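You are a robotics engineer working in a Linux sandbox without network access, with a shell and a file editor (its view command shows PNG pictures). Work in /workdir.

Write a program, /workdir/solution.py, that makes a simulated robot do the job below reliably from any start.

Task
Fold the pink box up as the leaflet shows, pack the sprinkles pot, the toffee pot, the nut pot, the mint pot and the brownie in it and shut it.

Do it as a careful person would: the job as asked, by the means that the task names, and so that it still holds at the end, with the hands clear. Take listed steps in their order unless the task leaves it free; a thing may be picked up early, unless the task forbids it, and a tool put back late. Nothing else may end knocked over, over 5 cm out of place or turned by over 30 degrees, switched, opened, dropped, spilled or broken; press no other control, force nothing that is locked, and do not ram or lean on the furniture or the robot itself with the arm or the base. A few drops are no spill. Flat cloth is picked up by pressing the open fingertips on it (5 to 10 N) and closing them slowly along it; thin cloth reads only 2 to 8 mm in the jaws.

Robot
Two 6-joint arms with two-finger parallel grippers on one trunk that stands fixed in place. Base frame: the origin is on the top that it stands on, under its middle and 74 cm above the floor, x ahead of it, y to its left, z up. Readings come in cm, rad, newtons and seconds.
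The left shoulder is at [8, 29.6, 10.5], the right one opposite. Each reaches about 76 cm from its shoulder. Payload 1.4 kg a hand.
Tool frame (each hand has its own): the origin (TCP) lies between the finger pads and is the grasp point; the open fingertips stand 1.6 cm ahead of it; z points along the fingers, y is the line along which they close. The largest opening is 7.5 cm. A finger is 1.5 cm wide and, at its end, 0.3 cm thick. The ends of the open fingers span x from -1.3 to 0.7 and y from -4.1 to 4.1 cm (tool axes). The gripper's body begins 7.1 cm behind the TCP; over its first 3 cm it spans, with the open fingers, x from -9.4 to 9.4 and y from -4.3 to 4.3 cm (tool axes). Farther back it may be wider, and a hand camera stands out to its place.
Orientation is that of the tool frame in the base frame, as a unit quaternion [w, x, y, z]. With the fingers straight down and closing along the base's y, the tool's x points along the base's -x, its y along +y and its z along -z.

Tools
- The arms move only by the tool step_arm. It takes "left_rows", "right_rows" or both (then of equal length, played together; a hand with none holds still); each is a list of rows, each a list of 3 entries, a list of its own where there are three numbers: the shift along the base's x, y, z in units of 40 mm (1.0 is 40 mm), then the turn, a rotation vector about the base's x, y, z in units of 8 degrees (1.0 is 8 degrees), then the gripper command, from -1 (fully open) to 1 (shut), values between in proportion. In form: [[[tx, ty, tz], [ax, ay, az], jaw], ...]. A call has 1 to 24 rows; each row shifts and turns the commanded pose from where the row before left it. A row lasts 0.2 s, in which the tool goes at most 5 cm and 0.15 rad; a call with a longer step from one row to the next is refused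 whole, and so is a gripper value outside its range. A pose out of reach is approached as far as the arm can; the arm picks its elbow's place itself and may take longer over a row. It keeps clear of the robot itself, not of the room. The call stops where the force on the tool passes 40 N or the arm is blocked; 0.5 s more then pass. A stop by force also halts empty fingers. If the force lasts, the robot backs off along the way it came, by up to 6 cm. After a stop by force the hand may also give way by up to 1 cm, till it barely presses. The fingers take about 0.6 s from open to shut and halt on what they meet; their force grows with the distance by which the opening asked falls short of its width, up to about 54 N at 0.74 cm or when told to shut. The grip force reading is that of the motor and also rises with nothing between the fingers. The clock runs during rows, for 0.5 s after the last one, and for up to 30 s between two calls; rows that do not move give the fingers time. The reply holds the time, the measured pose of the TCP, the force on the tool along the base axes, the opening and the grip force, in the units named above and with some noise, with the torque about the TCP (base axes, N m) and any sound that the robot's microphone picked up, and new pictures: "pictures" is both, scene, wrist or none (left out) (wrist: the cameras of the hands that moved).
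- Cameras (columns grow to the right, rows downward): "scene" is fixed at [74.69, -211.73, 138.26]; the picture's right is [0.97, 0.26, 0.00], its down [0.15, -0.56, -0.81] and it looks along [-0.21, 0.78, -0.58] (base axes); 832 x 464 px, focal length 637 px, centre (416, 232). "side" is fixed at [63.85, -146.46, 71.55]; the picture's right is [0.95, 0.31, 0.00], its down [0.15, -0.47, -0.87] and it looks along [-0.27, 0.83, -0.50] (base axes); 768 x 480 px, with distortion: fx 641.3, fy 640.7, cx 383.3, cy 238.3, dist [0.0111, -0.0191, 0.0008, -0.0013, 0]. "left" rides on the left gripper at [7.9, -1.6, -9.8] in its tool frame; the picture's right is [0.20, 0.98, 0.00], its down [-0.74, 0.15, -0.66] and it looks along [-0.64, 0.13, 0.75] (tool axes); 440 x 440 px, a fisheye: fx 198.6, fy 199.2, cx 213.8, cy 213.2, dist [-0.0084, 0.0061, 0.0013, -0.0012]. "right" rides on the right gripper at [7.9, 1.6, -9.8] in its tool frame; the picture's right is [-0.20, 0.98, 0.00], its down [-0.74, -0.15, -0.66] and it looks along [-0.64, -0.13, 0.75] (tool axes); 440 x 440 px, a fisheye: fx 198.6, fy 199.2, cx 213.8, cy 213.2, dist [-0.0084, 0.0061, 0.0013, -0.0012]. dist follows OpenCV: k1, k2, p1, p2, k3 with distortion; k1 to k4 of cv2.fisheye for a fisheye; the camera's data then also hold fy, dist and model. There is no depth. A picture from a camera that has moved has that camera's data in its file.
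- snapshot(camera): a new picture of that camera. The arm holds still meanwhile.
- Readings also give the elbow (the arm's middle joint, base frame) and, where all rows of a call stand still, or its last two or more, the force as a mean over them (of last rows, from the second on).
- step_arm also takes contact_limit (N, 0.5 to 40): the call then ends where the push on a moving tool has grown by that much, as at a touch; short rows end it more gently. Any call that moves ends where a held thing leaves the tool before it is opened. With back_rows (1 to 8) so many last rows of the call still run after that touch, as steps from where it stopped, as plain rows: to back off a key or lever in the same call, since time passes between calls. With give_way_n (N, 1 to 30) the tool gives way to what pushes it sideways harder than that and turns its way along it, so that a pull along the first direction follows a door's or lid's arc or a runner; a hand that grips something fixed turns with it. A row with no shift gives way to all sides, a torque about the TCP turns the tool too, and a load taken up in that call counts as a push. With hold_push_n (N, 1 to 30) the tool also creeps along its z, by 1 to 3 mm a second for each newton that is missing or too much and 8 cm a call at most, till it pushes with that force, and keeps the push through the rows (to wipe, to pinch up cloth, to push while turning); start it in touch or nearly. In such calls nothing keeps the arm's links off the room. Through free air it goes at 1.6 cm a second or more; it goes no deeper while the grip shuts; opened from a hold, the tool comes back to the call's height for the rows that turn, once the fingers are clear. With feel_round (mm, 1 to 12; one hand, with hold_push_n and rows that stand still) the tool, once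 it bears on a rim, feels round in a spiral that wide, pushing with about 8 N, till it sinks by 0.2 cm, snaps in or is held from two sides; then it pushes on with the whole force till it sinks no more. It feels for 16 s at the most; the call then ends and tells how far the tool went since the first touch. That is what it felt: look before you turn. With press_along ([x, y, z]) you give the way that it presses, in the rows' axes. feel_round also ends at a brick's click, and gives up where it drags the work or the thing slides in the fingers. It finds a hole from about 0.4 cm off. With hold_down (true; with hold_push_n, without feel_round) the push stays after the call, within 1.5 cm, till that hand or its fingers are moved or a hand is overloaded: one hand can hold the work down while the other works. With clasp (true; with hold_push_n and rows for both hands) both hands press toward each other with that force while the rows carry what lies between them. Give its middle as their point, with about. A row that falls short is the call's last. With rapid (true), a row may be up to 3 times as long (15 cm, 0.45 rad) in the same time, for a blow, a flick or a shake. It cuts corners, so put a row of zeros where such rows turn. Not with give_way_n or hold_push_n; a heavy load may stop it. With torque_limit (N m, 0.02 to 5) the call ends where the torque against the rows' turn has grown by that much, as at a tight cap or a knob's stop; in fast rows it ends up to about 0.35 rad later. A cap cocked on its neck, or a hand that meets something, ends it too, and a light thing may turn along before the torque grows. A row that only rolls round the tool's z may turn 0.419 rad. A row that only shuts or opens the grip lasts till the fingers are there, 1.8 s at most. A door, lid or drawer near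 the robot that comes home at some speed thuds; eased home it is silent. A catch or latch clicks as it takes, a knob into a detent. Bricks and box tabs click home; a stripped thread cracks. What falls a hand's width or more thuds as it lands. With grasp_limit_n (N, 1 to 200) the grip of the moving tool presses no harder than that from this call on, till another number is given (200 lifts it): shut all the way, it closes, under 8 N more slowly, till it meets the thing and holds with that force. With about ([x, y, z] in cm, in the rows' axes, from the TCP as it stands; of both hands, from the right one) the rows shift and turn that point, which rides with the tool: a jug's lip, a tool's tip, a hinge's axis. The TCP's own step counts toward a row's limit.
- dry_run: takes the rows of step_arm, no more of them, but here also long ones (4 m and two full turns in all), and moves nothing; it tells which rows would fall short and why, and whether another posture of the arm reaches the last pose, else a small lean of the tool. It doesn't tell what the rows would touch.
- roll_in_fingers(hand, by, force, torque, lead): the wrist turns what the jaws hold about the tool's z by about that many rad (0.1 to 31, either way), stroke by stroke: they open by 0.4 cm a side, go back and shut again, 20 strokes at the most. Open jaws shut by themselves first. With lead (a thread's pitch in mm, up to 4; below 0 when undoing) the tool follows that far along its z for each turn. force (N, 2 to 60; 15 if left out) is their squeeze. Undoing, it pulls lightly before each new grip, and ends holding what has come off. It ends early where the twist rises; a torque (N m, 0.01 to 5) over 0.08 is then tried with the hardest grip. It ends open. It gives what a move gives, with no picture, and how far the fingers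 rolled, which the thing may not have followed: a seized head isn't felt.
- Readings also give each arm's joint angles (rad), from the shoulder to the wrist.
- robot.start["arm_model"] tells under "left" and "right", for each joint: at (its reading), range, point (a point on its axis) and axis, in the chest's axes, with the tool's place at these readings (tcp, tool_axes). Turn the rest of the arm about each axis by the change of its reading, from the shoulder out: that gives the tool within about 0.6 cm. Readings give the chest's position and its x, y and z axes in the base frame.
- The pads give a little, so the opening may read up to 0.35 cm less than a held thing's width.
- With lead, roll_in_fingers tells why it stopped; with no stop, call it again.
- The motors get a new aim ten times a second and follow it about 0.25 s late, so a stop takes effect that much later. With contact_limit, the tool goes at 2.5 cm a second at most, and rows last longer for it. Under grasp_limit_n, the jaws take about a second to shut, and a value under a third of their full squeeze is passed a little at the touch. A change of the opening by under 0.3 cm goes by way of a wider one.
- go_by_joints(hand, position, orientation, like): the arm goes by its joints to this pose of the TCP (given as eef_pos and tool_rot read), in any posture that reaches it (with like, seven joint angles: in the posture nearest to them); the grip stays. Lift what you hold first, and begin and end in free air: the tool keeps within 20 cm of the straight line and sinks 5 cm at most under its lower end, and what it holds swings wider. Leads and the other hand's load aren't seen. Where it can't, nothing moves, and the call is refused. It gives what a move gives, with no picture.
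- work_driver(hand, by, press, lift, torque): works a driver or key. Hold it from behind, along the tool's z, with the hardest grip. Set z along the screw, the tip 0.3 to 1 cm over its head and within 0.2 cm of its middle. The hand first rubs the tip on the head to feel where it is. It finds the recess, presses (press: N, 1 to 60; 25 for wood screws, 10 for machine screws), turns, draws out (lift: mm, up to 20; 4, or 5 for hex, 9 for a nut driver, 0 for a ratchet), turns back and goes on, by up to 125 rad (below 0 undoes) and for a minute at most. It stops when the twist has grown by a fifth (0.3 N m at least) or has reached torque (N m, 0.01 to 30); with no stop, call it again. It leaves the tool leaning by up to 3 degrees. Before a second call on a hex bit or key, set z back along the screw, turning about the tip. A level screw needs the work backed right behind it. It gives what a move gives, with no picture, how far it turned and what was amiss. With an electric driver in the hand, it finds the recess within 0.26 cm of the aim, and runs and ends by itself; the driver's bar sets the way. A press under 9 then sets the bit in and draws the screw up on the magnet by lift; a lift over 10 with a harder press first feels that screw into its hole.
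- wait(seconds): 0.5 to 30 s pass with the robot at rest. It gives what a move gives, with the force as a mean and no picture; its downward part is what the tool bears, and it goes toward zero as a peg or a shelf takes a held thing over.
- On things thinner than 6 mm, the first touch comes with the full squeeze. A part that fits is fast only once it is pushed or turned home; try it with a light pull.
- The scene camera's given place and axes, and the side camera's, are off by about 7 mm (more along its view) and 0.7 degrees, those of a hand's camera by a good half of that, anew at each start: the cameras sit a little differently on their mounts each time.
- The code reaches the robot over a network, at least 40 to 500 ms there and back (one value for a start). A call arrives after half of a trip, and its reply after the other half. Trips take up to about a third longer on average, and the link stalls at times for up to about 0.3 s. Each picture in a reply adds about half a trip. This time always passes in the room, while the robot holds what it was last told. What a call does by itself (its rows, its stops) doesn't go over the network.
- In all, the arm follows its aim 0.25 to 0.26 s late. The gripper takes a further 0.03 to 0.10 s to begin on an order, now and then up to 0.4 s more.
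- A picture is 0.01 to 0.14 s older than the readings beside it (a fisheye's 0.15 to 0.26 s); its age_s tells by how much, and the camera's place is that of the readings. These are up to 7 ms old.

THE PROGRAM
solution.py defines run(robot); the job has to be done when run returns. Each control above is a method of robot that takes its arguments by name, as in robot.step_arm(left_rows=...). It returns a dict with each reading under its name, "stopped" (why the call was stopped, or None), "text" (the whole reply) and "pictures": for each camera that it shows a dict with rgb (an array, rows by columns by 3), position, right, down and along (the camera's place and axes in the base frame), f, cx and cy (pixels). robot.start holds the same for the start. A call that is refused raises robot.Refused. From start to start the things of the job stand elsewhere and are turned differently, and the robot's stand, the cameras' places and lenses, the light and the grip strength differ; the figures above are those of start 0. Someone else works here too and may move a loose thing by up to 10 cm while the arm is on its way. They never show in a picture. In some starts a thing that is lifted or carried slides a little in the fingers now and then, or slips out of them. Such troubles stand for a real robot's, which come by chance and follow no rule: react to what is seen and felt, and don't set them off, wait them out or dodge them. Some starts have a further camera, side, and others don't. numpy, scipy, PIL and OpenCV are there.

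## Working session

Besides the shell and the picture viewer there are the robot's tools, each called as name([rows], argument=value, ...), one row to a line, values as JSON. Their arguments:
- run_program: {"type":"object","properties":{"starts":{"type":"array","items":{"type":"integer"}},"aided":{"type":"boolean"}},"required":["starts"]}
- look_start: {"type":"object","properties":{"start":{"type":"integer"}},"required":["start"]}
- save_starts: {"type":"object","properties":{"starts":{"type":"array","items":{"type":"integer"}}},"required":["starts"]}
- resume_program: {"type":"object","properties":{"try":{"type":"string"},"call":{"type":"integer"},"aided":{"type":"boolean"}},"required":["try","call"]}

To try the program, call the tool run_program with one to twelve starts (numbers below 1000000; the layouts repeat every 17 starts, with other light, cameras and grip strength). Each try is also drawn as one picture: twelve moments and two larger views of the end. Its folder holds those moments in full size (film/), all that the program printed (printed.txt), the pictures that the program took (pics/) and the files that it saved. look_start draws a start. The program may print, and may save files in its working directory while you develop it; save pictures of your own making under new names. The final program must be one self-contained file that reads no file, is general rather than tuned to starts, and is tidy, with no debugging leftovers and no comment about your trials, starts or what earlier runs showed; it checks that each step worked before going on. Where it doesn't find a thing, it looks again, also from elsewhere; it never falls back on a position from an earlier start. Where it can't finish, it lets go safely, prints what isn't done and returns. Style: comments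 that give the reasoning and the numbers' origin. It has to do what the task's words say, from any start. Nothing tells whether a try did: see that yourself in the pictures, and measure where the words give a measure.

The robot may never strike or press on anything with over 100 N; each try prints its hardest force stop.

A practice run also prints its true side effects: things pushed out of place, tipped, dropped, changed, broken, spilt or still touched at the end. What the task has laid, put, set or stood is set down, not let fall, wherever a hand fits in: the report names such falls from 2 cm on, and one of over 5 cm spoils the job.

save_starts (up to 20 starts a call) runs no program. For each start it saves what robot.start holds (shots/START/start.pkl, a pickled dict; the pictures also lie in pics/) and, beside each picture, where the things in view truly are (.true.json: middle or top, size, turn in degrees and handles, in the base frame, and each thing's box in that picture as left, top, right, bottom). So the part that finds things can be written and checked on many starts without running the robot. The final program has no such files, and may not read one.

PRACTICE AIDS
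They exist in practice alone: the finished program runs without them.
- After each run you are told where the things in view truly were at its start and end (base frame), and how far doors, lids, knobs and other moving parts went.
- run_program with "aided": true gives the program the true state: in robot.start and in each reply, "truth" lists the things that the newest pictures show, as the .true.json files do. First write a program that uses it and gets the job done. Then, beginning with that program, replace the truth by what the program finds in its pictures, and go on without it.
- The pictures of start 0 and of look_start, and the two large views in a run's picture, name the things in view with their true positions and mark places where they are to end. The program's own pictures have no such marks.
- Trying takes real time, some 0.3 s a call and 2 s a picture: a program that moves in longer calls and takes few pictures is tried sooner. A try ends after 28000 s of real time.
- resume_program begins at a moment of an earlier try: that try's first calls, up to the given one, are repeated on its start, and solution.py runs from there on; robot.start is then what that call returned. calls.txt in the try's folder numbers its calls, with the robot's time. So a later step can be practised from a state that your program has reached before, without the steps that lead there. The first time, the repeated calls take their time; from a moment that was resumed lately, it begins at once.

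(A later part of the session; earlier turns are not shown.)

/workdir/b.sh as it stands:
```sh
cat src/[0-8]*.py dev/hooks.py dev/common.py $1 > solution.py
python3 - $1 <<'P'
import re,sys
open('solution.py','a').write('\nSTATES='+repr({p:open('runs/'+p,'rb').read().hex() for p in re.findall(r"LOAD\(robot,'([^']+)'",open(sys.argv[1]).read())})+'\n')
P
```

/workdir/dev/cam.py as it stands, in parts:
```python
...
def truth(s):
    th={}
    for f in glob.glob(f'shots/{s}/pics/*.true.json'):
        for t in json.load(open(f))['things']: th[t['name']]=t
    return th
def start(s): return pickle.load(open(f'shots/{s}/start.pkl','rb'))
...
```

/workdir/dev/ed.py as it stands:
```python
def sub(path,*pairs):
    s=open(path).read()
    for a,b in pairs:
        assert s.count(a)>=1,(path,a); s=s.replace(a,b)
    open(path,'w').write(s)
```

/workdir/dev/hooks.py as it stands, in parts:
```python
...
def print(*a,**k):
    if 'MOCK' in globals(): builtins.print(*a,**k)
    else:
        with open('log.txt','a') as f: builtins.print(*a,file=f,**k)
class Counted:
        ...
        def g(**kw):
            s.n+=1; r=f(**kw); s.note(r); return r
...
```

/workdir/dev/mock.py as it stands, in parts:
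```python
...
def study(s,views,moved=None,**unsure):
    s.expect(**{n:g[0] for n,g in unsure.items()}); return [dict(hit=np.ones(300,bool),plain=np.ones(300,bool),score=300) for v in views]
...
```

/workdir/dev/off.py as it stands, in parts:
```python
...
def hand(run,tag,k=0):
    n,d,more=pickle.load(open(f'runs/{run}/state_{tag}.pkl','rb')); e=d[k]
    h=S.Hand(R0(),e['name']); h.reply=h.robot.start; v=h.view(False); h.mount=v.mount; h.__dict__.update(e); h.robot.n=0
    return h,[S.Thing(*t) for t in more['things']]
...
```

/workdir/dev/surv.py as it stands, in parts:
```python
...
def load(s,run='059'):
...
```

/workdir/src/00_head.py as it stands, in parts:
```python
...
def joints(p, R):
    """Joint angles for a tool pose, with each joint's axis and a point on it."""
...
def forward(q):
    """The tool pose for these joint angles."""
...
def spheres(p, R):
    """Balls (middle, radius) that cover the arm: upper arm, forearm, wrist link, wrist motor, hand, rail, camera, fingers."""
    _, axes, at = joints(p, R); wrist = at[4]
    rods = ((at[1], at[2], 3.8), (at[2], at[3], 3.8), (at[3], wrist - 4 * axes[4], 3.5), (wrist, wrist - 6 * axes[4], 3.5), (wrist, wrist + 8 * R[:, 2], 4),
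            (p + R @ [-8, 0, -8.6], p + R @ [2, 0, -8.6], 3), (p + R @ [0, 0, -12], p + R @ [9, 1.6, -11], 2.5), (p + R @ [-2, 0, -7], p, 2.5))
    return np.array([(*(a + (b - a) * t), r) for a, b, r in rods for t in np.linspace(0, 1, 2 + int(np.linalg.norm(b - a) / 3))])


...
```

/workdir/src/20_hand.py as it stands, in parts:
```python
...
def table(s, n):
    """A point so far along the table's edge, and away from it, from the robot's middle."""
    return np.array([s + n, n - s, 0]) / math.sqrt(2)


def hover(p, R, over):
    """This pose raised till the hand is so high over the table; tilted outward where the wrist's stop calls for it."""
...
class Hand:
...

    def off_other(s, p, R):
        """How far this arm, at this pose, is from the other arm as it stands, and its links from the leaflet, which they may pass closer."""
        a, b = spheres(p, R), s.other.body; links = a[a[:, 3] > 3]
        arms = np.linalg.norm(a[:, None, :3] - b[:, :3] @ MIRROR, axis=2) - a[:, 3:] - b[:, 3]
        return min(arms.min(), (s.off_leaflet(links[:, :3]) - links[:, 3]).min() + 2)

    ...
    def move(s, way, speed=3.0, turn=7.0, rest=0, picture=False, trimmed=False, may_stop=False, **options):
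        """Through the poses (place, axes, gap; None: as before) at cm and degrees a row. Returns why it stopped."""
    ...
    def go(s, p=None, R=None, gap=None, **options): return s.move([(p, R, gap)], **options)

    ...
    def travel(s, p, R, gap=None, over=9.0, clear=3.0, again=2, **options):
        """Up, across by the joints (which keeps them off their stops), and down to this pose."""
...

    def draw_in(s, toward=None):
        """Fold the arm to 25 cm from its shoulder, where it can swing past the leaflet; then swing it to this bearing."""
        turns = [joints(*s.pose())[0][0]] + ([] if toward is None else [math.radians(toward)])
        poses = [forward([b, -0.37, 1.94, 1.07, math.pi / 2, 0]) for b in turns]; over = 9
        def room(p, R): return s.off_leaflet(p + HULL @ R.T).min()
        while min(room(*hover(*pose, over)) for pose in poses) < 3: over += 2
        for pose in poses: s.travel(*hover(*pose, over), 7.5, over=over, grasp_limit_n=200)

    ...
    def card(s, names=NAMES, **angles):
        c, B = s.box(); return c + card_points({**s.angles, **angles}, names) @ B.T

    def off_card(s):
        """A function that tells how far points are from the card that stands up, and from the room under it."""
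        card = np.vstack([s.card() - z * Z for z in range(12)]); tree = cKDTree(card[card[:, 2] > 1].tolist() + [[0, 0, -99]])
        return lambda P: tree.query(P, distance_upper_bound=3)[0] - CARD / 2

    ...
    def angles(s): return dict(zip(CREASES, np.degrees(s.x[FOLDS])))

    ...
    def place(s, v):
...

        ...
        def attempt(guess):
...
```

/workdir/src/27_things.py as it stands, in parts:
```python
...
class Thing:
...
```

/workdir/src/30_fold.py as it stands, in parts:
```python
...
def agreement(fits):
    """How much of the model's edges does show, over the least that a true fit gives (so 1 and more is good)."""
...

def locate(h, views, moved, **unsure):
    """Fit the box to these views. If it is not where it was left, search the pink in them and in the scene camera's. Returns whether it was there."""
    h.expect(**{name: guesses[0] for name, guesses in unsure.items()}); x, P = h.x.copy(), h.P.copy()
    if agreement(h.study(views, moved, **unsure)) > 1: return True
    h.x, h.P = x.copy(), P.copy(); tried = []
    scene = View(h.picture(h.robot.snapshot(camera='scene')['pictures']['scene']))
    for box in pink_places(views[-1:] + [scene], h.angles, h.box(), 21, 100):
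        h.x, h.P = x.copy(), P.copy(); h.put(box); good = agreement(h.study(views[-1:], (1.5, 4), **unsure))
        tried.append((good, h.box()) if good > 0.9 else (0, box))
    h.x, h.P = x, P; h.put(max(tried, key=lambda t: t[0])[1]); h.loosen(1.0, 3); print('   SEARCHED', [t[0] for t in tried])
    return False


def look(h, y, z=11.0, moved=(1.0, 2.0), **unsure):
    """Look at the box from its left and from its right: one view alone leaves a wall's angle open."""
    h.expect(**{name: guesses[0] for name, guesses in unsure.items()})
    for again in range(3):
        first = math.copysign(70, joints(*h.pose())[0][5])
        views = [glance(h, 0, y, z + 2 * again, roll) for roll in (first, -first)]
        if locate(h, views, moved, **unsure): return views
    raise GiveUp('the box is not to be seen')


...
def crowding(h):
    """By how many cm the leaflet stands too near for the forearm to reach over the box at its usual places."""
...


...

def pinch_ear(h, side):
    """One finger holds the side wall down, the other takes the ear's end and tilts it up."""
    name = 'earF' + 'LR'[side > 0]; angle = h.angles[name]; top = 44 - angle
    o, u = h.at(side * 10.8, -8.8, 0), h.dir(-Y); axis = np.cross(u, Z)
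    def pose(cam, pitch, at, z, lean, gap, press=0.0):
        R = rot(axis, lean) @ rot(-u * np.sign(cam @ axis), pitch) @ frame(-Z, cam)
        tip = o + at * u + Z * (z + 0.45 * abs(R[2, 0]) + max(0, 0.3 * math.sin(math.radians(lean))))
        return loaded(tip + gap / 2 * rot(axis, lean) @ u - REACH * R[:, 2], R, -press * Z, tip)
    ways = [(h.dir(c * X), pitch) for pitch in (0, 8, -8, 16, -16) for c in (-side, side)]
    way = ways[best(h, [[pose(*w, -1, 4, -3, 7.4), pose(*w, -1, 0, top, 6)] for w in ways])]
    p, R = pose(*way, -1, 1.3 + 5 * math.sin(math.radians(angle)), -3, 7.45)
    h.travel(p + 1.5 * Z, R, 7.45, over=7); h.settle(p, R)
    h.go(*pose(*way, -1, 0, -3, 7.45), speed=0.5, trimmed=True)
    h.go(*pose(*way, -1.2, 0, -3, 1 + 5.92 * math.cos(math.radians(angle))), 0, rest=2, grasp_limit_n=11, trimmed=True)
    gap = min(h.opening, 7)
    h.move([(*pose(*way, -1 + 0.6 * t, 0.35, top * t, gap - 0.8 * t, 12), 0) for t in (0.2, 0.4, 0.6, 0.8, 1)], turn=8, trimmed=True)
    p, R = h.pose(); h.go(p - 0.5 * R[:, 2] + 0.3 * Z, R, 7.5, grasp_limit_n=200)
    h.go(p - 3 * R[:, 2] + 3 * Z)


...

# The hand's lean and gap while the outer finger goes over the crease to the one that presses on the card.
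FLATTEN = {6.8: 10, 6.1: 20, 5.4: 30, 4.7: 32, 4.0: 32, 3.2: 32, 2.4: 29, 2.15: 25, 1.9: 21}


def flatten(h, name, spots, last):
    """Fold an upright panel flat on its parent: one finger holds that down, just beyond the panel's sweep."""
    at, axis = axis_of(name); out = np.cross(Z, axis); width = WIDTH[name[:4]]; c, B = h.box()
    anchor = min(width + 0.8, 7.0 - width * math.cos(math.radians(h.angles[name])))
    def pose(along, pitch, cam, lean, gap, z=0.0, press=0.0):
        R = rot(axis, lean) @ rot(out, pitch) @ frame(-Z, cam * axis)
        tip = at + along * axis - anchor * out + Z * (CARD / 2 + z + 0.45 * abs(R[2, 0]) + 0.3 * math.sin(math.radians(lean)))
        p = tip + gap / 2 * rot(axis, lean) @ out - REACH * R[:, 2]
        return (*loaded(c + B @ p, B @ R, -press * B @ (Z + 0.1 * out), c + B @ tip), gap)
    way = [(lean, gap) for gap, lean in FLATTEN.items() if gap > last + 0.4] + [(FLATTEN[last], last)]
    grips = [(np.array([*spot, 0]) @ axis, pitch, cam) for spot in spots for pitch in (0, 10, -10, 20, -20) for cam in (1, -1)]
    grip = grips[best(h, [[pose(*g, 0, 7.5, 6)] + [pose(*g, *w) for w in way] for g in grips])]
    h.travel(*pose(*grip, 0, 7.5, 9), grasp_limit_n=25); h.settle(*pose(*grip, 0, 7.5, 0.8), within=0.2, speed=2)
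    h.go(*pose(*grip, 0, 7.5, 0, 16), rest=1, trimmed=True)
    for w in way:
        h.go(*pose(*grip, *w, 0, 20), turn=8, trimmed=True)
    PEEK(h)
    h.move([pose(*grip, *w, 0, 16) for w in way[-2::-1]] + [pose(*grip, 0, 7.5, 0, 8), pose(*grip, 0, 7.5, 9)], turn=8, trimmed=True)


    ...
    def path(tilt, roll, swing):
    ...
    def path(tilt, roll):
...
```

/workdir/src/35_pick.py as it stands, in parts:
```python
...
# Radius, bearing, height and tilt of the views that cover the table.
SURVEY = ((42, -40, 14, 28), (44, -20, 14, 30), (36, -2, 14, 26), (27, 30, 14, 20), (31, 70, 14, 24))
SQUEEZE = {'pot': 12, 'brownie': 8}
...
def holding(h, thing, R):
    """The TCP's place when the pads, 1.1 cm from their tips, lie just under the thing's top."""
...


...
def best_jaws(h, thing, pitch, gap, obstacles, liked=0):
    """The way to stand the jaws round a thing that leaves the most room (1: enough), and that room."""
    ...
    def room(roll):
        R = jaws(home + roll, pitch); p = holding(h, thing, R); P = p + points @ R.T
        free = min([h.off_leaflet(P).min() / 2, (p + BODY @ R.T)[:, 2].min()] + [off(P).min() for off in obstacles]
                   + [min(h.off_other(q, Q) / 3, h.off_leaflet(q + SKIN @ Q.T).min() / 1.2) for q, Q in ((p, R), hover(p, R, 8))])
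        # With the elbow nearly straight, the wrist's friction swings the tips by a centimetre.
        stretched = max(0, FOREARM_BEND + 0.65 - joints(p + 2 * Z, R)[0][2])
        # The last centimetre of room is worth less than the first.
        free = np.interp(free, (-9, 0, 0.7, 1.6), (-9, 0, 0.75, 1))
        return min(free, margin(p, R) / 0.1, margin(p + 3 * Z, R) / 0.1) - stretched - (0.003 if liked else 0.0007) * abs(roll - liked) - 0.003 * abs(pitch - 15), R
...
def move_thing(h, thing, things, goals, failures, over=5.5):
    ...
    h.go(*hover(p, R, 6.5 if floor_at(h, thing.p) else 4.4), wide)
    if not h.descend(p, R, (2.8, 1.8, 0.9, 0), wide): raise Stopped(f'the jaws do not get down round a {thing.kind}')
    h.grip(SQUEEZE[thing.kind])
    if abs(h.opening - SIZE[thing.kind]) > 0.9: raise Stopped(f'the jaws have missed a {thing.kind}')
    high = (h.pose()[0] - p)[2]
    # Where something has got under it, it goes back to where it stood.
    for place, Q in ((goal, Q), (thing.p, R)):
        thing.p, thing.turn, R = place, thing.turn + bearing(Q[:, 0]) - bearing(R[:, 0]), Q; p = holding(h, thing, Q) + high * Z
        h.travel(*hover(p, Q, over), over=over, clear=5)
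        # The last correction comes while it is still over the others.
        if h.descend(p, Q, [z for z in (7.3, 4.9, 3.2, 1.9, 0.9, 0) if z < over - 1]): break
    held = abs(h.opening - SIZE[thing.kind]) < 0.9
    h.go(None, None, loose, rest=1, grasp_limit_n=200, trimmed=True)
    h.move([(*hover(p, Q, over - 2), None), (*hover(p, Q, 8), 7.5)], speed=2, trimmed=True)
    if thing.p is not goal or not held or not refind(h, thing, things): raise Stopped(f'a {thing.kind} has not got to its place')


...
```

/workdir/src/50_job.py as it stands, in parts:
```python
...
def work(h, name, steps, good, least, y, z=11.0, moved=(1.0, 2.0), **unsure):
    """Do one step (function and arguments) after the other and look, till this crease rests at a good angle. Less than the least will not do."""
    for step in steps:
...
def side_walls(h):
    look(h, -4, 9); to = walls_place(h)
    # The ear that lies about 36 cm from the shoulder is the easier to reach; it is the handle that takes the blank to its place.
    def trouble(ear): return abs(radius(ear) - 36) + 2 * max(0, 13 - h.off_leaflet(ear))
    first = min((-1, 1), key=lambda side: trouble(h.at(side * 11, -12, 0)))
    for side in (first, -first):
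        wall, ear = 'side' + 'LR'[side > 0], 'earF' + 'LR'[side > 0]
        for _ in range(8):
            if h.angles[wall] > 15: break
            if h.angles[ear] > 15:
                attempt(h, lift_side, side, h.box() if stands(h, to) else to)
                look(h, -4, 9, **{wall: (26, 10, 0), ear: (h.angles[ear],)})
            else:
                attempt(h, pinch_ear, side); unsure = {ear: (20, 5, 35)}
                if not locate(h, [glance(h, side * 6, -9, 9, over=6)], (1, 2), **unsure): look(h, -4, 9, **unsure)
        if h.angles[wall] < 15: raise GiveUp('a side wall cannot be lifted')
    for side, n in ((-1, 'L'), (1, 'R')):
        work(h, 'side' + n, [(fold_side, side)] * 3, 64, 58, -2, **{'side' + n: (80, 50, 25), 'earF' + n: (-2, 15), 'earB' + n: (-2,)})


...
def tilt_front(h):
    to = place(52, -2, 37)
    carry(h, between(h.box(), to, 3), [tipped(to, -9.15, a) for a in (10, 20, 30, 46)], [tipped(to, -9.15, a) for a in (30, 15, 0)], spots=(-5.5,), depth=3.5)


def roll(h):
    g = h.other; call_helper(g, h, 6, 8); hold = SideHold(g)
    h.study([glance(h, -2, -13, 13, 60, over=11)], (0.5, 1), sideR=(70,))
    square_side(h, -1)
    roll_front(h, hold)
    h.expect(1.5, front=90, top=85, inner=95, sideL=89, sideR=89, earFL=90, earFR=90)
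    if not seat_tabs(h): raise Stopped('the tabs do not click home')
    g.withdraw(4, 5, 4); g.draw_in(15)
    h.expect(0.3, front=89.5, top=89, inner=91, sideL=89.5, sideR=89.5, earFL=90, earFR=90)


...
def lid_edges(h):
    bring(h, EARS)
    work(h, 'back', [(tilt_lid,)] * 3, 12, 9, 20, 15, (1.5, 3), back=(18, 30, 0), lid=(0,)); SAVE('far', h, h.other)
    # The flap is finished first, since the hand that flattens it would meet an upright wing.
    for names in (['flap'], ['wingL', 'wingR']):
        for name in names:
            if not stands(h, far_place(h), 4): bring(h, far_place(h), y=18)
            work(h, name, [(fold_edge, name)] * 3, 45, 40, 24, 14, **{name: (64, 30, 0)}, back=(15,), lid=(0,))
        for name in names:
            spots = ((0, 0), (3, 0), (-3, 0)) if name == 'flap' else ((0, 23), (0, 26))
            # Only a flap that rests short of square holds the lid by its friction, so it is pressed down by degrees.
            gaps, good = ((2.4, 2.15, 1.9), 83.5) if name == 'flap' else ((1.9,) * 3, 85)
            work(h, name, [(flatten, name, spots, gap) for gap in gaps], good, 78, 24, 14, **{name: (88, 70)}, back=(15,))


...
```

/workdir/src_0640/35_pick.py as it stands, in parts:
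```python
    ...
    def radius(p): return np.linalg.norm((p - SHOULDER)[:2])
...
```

```bash
cd /workdir; cp -r src src_1250; cat > dev/p79.py <<'E'
import sys; sys.path.insert(0,'dev')
from ed import sub
sub('src/35_pick.py',
 ("SURVEY = ((42, -40, 14, 28),", "SURVEY = ((25, -40, 13, 10), (42, -40, 14, 28),"),
 ("min(h.off_other(q, Q) / 3, h.off_leaflet","min(h.off_other(q, Q, 2) / 3, h.off_leaflet"),
 ("h.travel(*hover(p, Q, over), over=over, clear=5)","h.travel(*hover(p, Q, over), over=over, clear=5, speed=2.5)"))
sub('src/20_hand.py',
 ('''    def off_other(s, p, R):
        """How far this arm, at this pose, is from the other arm as it stands, and its links from the leaflet, which they may pass closer."""''',
  '''    def off_other(s, p, R, more=0.0):
        """How far this arm, at this pose, is from the other arm (grown by so much more), and its links from the leaflet, which they may pass closer."""'''),
 ("return min(arms.min(), (s.off","return min(arms.min() - more, (s.off"),
 ("def draw_in(s, toward=None):","def draw_in(s, toward=None, over=9):"),
 ("for b in turns]; over = 9","for b in turns]"))
sub('src/30_fold.py',
 ("def locate(h, views, moved, **unsure):","def locate(h, views, moved, least=1.0, **unsure):"),
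 ("if agreement(h.study(views, moved, **unsure)) > 1: return True","if agreement(h.study(views, moved, **unsure)) > least: return True"),
 ("""    for again in range(3):
        first""","""    # A box that does not stand quite level never fits well, so the later looks ask less.
    for again, least in enumerate((1, 0.85, 0.65)):
        first"""),
 ("if locate(h, views, moved, **unsure): return views","if locate(h, views, moved, least, **unsure): return views"),
 ('''def pinch_ear(h, side):
    """One finger holds the side wall down, the other takes the ear's end and tilts it up."""''',
  '''def pinch_ear(h, side, press, lean):
    """One finger holds the side wall down with this force, the other takes the ear's end and tilts it up. At a lean of -2.3 degrees both bear alike."""'''),
 ("""    h.go(*pose(*way, -1, 0, -3, 7.45), speed=0.5, trimmed=True)
    h.go(*pose(*way, -1.2, 0, -3, 1 + 5.92 * math.cos(math.radians(angle))), 0, rest=2, grasp_limit_n=11, trimmed=True)""",
  """    h.go(*pose(*way, -1, 0, lean, 7.45, press), speed=0.5, trimmed=True)
    h.go(*pose(*way, -1.2, 0, lean, 1 + 5.92 * math.cos(math.radians(angle)), press), 0, rest=3, grasp_limit_n=11 + press / 3, trimmed=True)"""),
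 ("""# The hand's lean and gap while the outer finger goes over the crease to the one that presses on the card.
FLATTEN = {6.8: 10, 6.1: 20, 5.4: 30, 4.7: 32, 4.0: 32, 3.2: 32, 2.4: 29, 2.15: 25, 1.9: 21}
""","""# The hand's lean and gap while the outer finger goes over the crease to the one that presses on the card; by the angle that the panel then has.
FLATTEN = {65: (10, 6.8), 70: (20, 6.1), 95: (30, 5.4), 115: (32, 4.7), 130: (32, 4.0), 143: (32, 3.2),
           157: (29, 2.4), 161: (25, 2.15), 165: (21, 1.9), 171: (12, 1.9)}
"""),
 ('''def flatten(h, name, spots, last):
    """Fold an upright panel flat on its parent: one finger''','''def flatten(h, name, spots, peak):
    """Fold an upright panel to this angle, nearly flat on its parent: one finger'''),
 ("way = [(lean, gap) for gap, lean in FLATTEN.items() if gap > last + 0.4] + [(FLATTEN[last], last)]",
  "way = [w for angle, w in FLATTEN.items() if angle <= peak and not 0 < w[1] - FLATTEN[peak][1] < 0.4]"),
 ("""    h.move([pose(*grip, *w, 0, 16) for w in way[-2::-1]] + [pose(*grip, 0, 7.5, 0, 8), pose(*grip, 0, 7.5, 9)], turn=8, trimmed=True)""",
  """    h.move([], rest=3)
    h.move([pose(*grip, *w, 0, 16) for w in way[-2::-1]] + [pose(*grip, 0, 7.5, 0, 8), pose(*grip, 0, 7.5, 9)], turn=8, trimmed=True)"""))
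sub('src/50_job.py',
 ("        for _ in range(8):\n            if h.angles[wall] > 15: break","        # The table's height is known only to a few mm, so the pinch is varied till it takes.\n        for press, lean in ((5, -3), (9, -4), (5, -3.5), (0, -3)) * 3:\n            if h.angles[wall] > 15: break"),
 ("attempt(h, pinch_ear, side);","attempt(h, pinch_ear, side, press, lean);"),
 ("to = place(52, -2, 37)","to = place(52, -2 - crowding(h), 37)"),
 ("g.draw_in(15)","g.draw_in(15, 18)"),
 ("""gaps, good = ((2.4, 2.15, 1.9), 83.5) if name == 'flap' else ((1.9,) * 3, 85)
            work(h, name, [(flatten, name, spots, gap) for gap in gaps], good""","""peaks, good = ((157, 161, 165), 83.5) if name == 'flap' else ((171,) * 3, 90)
            work(h, name, [(flatten, name, spots, peak) for peak in peaks], good"""))
E
python3 dev/p79.py; sh b.sh dev/full.py; cat > dev/t31.py <<'E'
import sys; sys.path.insert(0,'dev'); sys.path.insert(0,'.')
from off import *
h,things=hand('078_start70','there'); g,_=hand('078_start70','there',1); h.other=g; g.other=h
pose=S.forward([np.radians(15), -0.37, 1.94, 1.07, np.pi / 2, 0])
for over in (9,14,18,24):
    p,R=S.hover(*pose,over); g.body=S.spheres(p,R); print(over,p,R[:,2],S.joints(p,R)[0],'top',g.body[:,2].max(),'far',max(S.radius(b[:3])+b[3] for b in g.body))
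    for sn in ((10.2,20.2),(6,20),(6,24),(14,22),(3,20)):
        t=S.Thing('pot',S.table(*sn)); r,Q=max((S.best_jaws(h,t,pi,6.8,[h.off_card(),lambda P:np.hypot(P[:,0],P[:,1])-6]) for pi in (0,5,10,15,20)),key=lambda r:r[0])
        q=S.holding(h,t,Q); print('    ',sn,round(r,2),[round(h.off_other(*S.hover(q,Q,z)),1) for z in (0,5,9.5)])
E
python3 dev/t31.py; (python3 dev/mock.py 10 > m10.txt 2>&1 & python3 dev/mock.py 39 > m39.txt 2>&1; wait); grep -vE '^plan|room' m10.txt | cut -c1-150; grep -vE '^plan|room' m39.txt | cut -c1-150
```

```text
9 [ 29.8  -23.62  17.96] [ 0.46  0.12 -0.88] [ 0.26 -0.37  1.94  1.07  1.57 -0.  ] top 41.13366102480941 far 30.519224855438534
     (10.2, 20.2) 0.98 [np.float64(7.0), np.float64(7.0), np.float64(6.9)]
     (6, 20) 0.91 [np.float64(6.1), np.float64(5.7), np.float64(5.7)]
     (6, 24) 0.05 [np.float64(2.6), np.float64(2.2), np.float64(1.9)]
     (14, 22) 0.25 [np.float64(3.5), np.float64(3.5), np.float64(3.5)]
     (3, 20) 0.65 [np.float64(3.9), np.float64(3.7), np.float64(3.7)]
14 [ 29.8  -23.62  17.96] [ 0.46  0.12 -0.88] [ 0.26 -0.37  1.94  1.07  1.57 -0.  ] top 41.13366102480941 far 30.519224855438534
     (10.2, 20.2) 0.98 [np.float64(7.0), np.float64(7.0), np.float64(6.9)]
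     (6, 20) 0.91 [np.float64(6.1), np.float64(5.7), np.float64(5.7)]
     (6, 24) 0.05 [np.float64(2.6), np.float64(2.2), np.float64(1.9)]
     (14, 22) 0.25 [np.float64(3.5), np.float64(3.5), np.float64(3.5)]
     (3, 20) 0.65 [np.float64(3.9), np.float64(3.7), np.float64(3.7)]
18 [ 29.8  -23.62  19.49] [ 0.46  0.12 -0.88] [ 0.26 -0.35  1.87  1.13  1.57 -0.  ] top 42.66737564689097 far 30.519224855438534
     (10.2, 20.2) 0.98 [np.float64(7.0), np.float64(7.0), np.float64(6.9)]
     (6, 20) 0.89 [np.float64(6.6), np.float64(5.8), np.float64(6.0)]
     (6, 24) 0.16 [np.float64(3.3), np.float64(2.3), np.float64(2.2)]
     (14, 22) 0.29 [np.float64(4.3), np.float64(4.0), np.float64(2.8)]
     (3, 20) 0.71 [np.float64(4.2), np.float64(3.7), np.float64(4.2)]
24 [ 29.8  -23.62  25.49] [ 0.46  0.12 -0.88] [ 0.26 -0.26  1.55  1.36  1.57 -0.  ] top 48.66737564689097 far 30.519224855438534
     (10.2, 20.2) 1.0 [np.float64(7.4), np.float64(6.9), np.float64(6.4)]
     (6, 20) 0.93 [np.float64(8.8), np.float64(7.2), np.float64(5.9)]
     (6, 24) 0.41 [np.float64(3.5), np.float64(4.4), np.float64(2.8)]
     (14, 22) 0.46 [np.float64(5.7), np.float64(4.4), np.float64(4.3)]
     (3, 20) 0.68 [np.float64(7.4), np.float64(5.0), np.float64(3.8)]
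=== saved parked at call 95
   !! low -2.86 pinch_ear:1088
=== saved sides at call 170
   !! margin -0.02 row 17 of 34 fold_ear:1247 [-0.53 -1.    2.33  0.83  1.71 -0.55] [ 0.07  0.03  0.   -0.01 -0.02 -0.01  0.01  0.04] [ 20.73 -43.82  
=== saved ears at call 234
   !! margin -0.04 row 12 of 13 carry:1185 [-0.87  0.8   1.08  1.58  1.4   0.12] [ 0.36  0.26  0.16  0.06 -0.04] [ 30.76 -54.24   6.16]
=== saved roll at call 258
   !! leaflet -0.7 5 [ 2.  -4.3 -7.1] 23 17 7 of 8 left stand:1299
   !! leaflet 0.2 0 [ 2.  -4.3 -7.1] 23 17 7 of 6 left stand:1299
=== saved tray at call 384
=== saved far at call 408
=== saved edges at call 589
=== saved there at call 601
=== saved close at call 717
   !! other arm 2.7 row 2 of 3 left shut:1654
   !! other arm 2.6 row 1 of 2 left shut:1654
   !! other arm 2.6 row 0 of 2 left shut:1654
   !! other arm 2.7 row 0 of 2 left shut:1654
   !! other arm 2.8 row 0 of 2 left shut:1654
DONE
mock done
=== saved parked at call 110
   !! low -2.86 pinch_ear:1088
=== saved sides at call 186
   !! margin -0.02 row 17 of 34 fold_ear:1247 [-0.53 -1.    2.33  0.83  1.71 -0.55] [ 0.07  0.03  0.   -0.01 -0.02 -0.01  0.01  0.04] [ 20.73 -43.82  
=== saved ears at call 250
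   !! margin -0.02 row 12 of 13 carry:1185 [-0.78  0.78  1.11  1.55  1.36  0.21] [ 0.38  0.29  0.19  0.09 -0.02] [ 33.74 -51.28   6.16]
=== saved roll at call 274
=== saved tray at call 400
=== saved far at call 424
=== saved edges at call 607
=== saved there at call 619
=== saved close at call 718
   !! other arm 2.7 row 2 of 3 left shut:1654
   !! other arm 2.6 row 1 of 2 left shut:1654
   !! other arm 2.6 row 0 of 2 left shut:1654
   !! other arm 2.7 row 0 of 2 left shut:1654
   !! other arm 2.8 row 0 of 2 left shut:1654
DONE
mock done
```

look_start(start=1)

```text
clock: 0.0
left_eef_pos: [39.94, 29.65, 13.02]
left_tool_rot: [0.003, -0.004, 1.0, -0.004]
left_wrist_force: [-0.2, -0.2, 0.1]
left_torque: [-0.05, 0.03, 0.0]
left_opening: 7.5
left_grip_force: 0.0
left_joint angles: [0.003, 0.433, 0.0, 1.276, 1.426, 1.562, 0.012]
left_elbow: [19.11, 29.91, 34.53]
right_eef_pos: [39.95, -29.72, 13.06]
right_tool_rot: [0.004, 0.004, 1.0, 0.003]
right_wrist_force: [0.4, -0.2, 0.0]
right_torque: [0.0, -0.01, 0.02]
right_opening: 7.51
right_grip_force: 0.1
right_joint angles: [0.003, 0.433, 0.0, 1.272, 1.429, 1.564, 0.01]
right_elbow: [19.27, -29.7, 34.62]
chest position: [0.02, -0.0, 10.49]
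chest axes: [[1.0, 0.0, 0.0], [0.0, 1.0, 0.0], [0.0, 0.0, 1.0]]
pictures: runs/079_start1/pics/000_scene.png, runs/079_start1/pics/000_right.png, runs/079_start1/pics/000_left.png, runs/079_start1/pics/000_side.png
```

```bash
cd /workdir; sed -i 's/g.draw_in(15, 18)/g.draw_in(15, 24)/' src/50_job.py; python3 - <<'E'
import sys; sys.path.insert(0,'dev')
import cam
for n in (1,18,35):
    print(n,cam.start(n)['left_eef_pos'],cam.start(n)['right_eef_pos'],list(cam.start(n)['pictures']), cam.start(n)['pictures']['scene']['position'])
for k,t in cam.truth(1).items(): print(k,t.get('centre'),t.get('size'),t.get('yaw'))
E
```

```text
1 [39.94, 29.65, 13.02] [39.95, -29.72, 13.06] ['scene', 'right', 'left', 'side'] [106.35 115.25 139.13]
18 [39.93, 29.64, 13.03] [39.95, -29.72, 13.1] ['scene', 'right', 'left', 'side'] [68.01 96.09 65.84]
35 [39.95, 29.66, 13.02] [39.93, -29.73, 13.04] ['scene', 'right', 'left', 'side'] [ 80.1  122.35  85.99]
pink box [24.5, 22.6, 0.2] [17.3, 18.3, 0.3] -148.0
sprinkles pot [1.1, 51.3, 1.4] [4.6, 4.6, 2.7] 20.0
pink box inside None [14.6, 14.6] -148.0
toffee pot [0.9, -12.4, 1.4] [4.6, 4.6, 2.7] 49.0
nut pot [29.2, 53.5, 1.4] [4.6, 4.6, 2.7] 78.0
mint pot [12.3, 58.5, 1.4] [4.6, 4.6, 2.7] -160.0
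brownie [9.2, 69.4, 1.2] [5.0, 5.0, 2.4] 0.0
pink box left side [34.0, 28.4, 0.2] None None
pink box left back ear [40.2, 18.5, 0.2] None None
pink box left front ear [27.9, 38.4, 0.2] None None
pink box back wall [30.7, 12.6, 0.2] None None
pink box front wall [18.3, 32.5, 0.2] None None
pink box left lid wing [45.4, 8.1, 0.2] None None
pink box lid flap [42.2, -6.1, 0.2] None None
pink box wall top [16.8, 35.0, 0.2] None None
pink box inner wall [15.3, 37.4, 0.2] None None
```

```bash
cd /workdir; python3 -c "
import cv2,numpy as np
def L(p,w,h): return cv2.resize(cv2.imread(p),(w,h))
a=np.hstack([L('runs/079_start1/pics/000_scene.png',832,464),L('shots/18/pics/000_scene.png',832,464)])
b=np.hstack([L('shots/35/pics/000_side.png',736,464),L('shots/1/pics/000_left.png',464,464),L('shots/1/pics/000_right.png',464,464)])
cv2.imwrite('m.png',np.vstack([a,b]))"; python3 - <<'E'
import json,glob
seen={}
for f in glob.glob('/workdir/shots/1/pics/*.true.json')+glob.glob('/workdir/shots/18/pics/*.true.json')+glob.glob('/workdir/shots/35/pics/*.true.json'):
    d=json.load(open(f))
    for t in (d if isinstance(d,list) else d.get('things',[])): seen[t['name']]=t
for k,t in seen.items():
    if 'pink' not in k: print(k,{a:b for a,b in t.items() if a not in('name','box')})
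E
```

```text
sprinkles pot {'centre': [1.1, 51.3, 1.4], 'size': [4.6, 4.6, 2.7], 'yaw': 20.0, 'tilt': 0, 'foot_top_z': [0.0, 2.7]}
toffee pot {'centre': [0.9, -12.4, 1.4], 'size': [4.6, 4.6, 2.7], 'yaw': 49.0, 'tilt': 0, 'foot_top_z': [0.0, 2.7]}
nut pot {'centre': [29.2, 53.5, 1.4], 'size': [4.6, 4.6, 2.7], 'yaw': 78.0, 'tilt': 0, 'foot_top_z': [0.0, 2.7]}
mint pot {'centre': [12.3, 58.5, 1.4], 'size': [4.6, 4.6, 2.7], 'yaw': -160.0, 'tilt': 0, 'foot_top_z': [0.0, 2.7]}
brownie {'centre': [9.2, 69.4, 1.2], 'size': [5.0, 5.0, 2.4], 'yaw': 0.0, 'tilt': 0, 'foot_top_z': [0.0, 2.4]}
```

View /workdir/m.png

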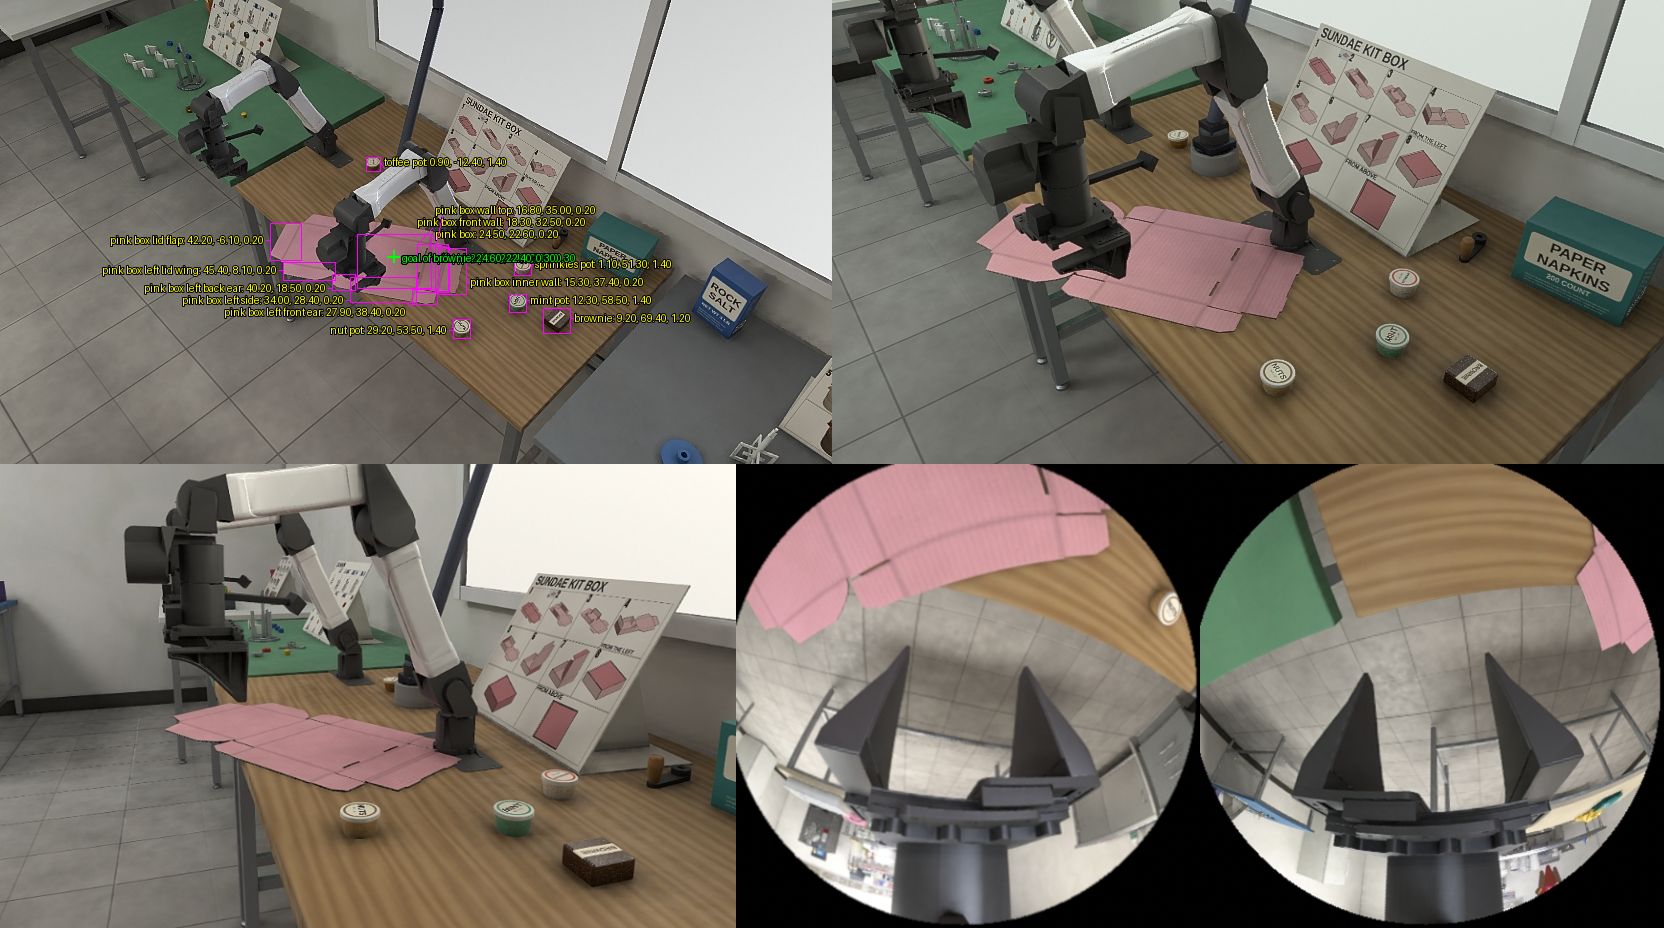

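```bash
cd /workdir; for r in 076_start40 076_start45 078_start67; do echo == $r; grep -E 'FAILED|survey|refind|stock' runs/$r/log.txt | grep -B1 -A4 'left the tool' | cut -c1-200; done; sed -n 48,76p src/10_vision.py; python3 -c "
import cv2
a=cv2.imread('shots/35/pics/000_side.png')[300:440,330:680]; cv2.imwrite('m.png',cv2.resize(a,None,fx=3,fy=3,interpolation=cv2.INTER_CUBIC))"
```

```text
== 076_start40
   refind pot(15.5,17.1,-12|0.98) [pot(15.6,17.0,-12|0.96)]
FAILED move_thing was stopped: stopped in row 5 (right hand): the held thing left the tool; the commanded pose is now the measured one
   survey [brownie(70.5,-4.9,48|0.96), pot(68.2,16.3,-12|0.94), pot(81.4,-1.6,-12|0.92), pot(14.5,12.5,-12|0.86), pot(77.1,17.9,-12|0.84)]
   refind pot(14.5,12.5,-12|0.86) [pot(14.4,12.3,-12|0.84)]
   refind brownie(70.5,-4.9,48|0.96) [brownie(70.5,-5.0,48|0.96), pot(81.3,-1.8,-12|0.87)]
   refind pot(81.3,-1.8,-12|0.87) [pot(81.6,-1.6,-12|0.96), brownie(78.4,6.9,68|0.95)]
== 076_start45
   refind pot(88.8,-4.1,-12|0.78) [pot(88.3,-4.0,-12|0.95)]
FAILED move_thing was stopped: stopped in row 9 (right hand): the held thing left the tool; the commanded pose is now the measured one
   survey [pot(66.7,11.9,-12|0.97), pot(8.1,19.3,-12|0.96), pot(78.7,7.1,-12|0.94), brownie(71.4,18.2,147|0.91), pot(86.9,-1.5,-12|0.85)]
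   refind pot(86.9,-1.5,-12|0.85) [pot(86.6,-1.4,-12|0.96), pot(78.7,6.8,-12|0.93)]
   refind brownie(71.4,18.2,147|0.91) [pot(67.5,12.1,-12|0.96), brownie(71.2,18.9,149|0.96), pot(77.9,14.1,-12|0.94), pot(78.7,8.2,-12|0.91)]
   refind pot(78.7,8.2,-12|0.91) [pot(78.8,8.0,-12|0.95), pot(67.5,12.1,-12|0.95), pot(78.1,13.9,-12|0.92), pot(81.8,-4.6,-12|0.86)]
== 078_start67
   refind brownie(71.4,21.2,102|0.91) [pot(72.1,14.3,-12|0.96), pot(77.9,14.3,-12|0.96), pot(70.9,20.2,-12|0.87), brownie(77.3,8.7,155|0.82)]
FAILED put_in was stopped: stopped in row 4 (right hand): the held thing left the tool; the commanded pose is now the measured one
#653r take_stock:1583 t=1254 box[ 28.75 -17.46  17.02] err[ 0.74 -0.7   1.01] r[-1.8 -2.7 -0.1] F[-2.  2. -1.] o=6.08/6.10 g=0.1  
#655r take_stock:1583 t=1259 box[-0.04 -0.13 11.92] err[-0.03 -0.15 -0.07] r[-0.4  0.3  0.4] F[ 1. -2.  1.] o=7.47/7.50 g=0.1  
#658r take_stock:1583 t=1268 box[ 0.04 -0.11 12.01] err[ 0.05 -0.11  0.01] r[-0.3  0.1 -0.6] F[-1.  1. -0.] o=7.47/7.50 g=0.1  
   stock []
class View(Camera):
    """A picture's brightness and colours, and the part of it that is open to the scene."""

    def __init__(s, pic):
        super().__init__(pic)
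        im = s.rgb.astype(np.float32)
        s.light = cv2.GaussianBlur(im.mean(2), (0, 0), 0.7)
        s.pink = cv2.GaussianBlur(im[..., 0] + im[..., 2] - 2 * im[..., 1], (0, 0), 0.8)
        # Colour ratios do not change with the light's strength.
        r, g, b = np.moveaxis(np.log(cv2.GaussianBlur(im, (0, 0), 1.2) + 6), 2, 0)
        s.rose, s.yellow = r + b - 2 * g, r + g - 2 * b
        s.open = np.zeros(s.light.shape, np.float32)
        s.open[2:-2, 2:-2] = 1
        if s.model == 'fisheye':
            # The fisheye's picture is a disc.
            s.open *= cv2.circle(np.zeros_like(s.open), tuple(np.round(s.c).astype(int)), 214, 1, -1)

    def block(s, polygons):
        for polygon in polygons:
            cv2.fillPoly(s.open, [np.round(polygon).astype(np.int32)], 0)


def sample(image, uv):
    """The image's values at any array of pixels; cv2.remap wants them in short rows."""
    shape, uv = np.shape(uv)[:-1], np.asarray(uv, np.float32).reshape(-1, 2)
    rows = np.vstack([uv, np.zeros((-len(uv) % 256, 2), np.float32)]).reshape(-1, 256, 2)
    values = cv2.remap(image, rows[..., 0], rows[..., 1], cv2.INTER_LINEAR, borderMode=cv2.BORDER_REPLICATE)
    return values.reshape(256 * len(rows), -1)[:len(uv)].reshape(shape + image.shape[2:])
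```

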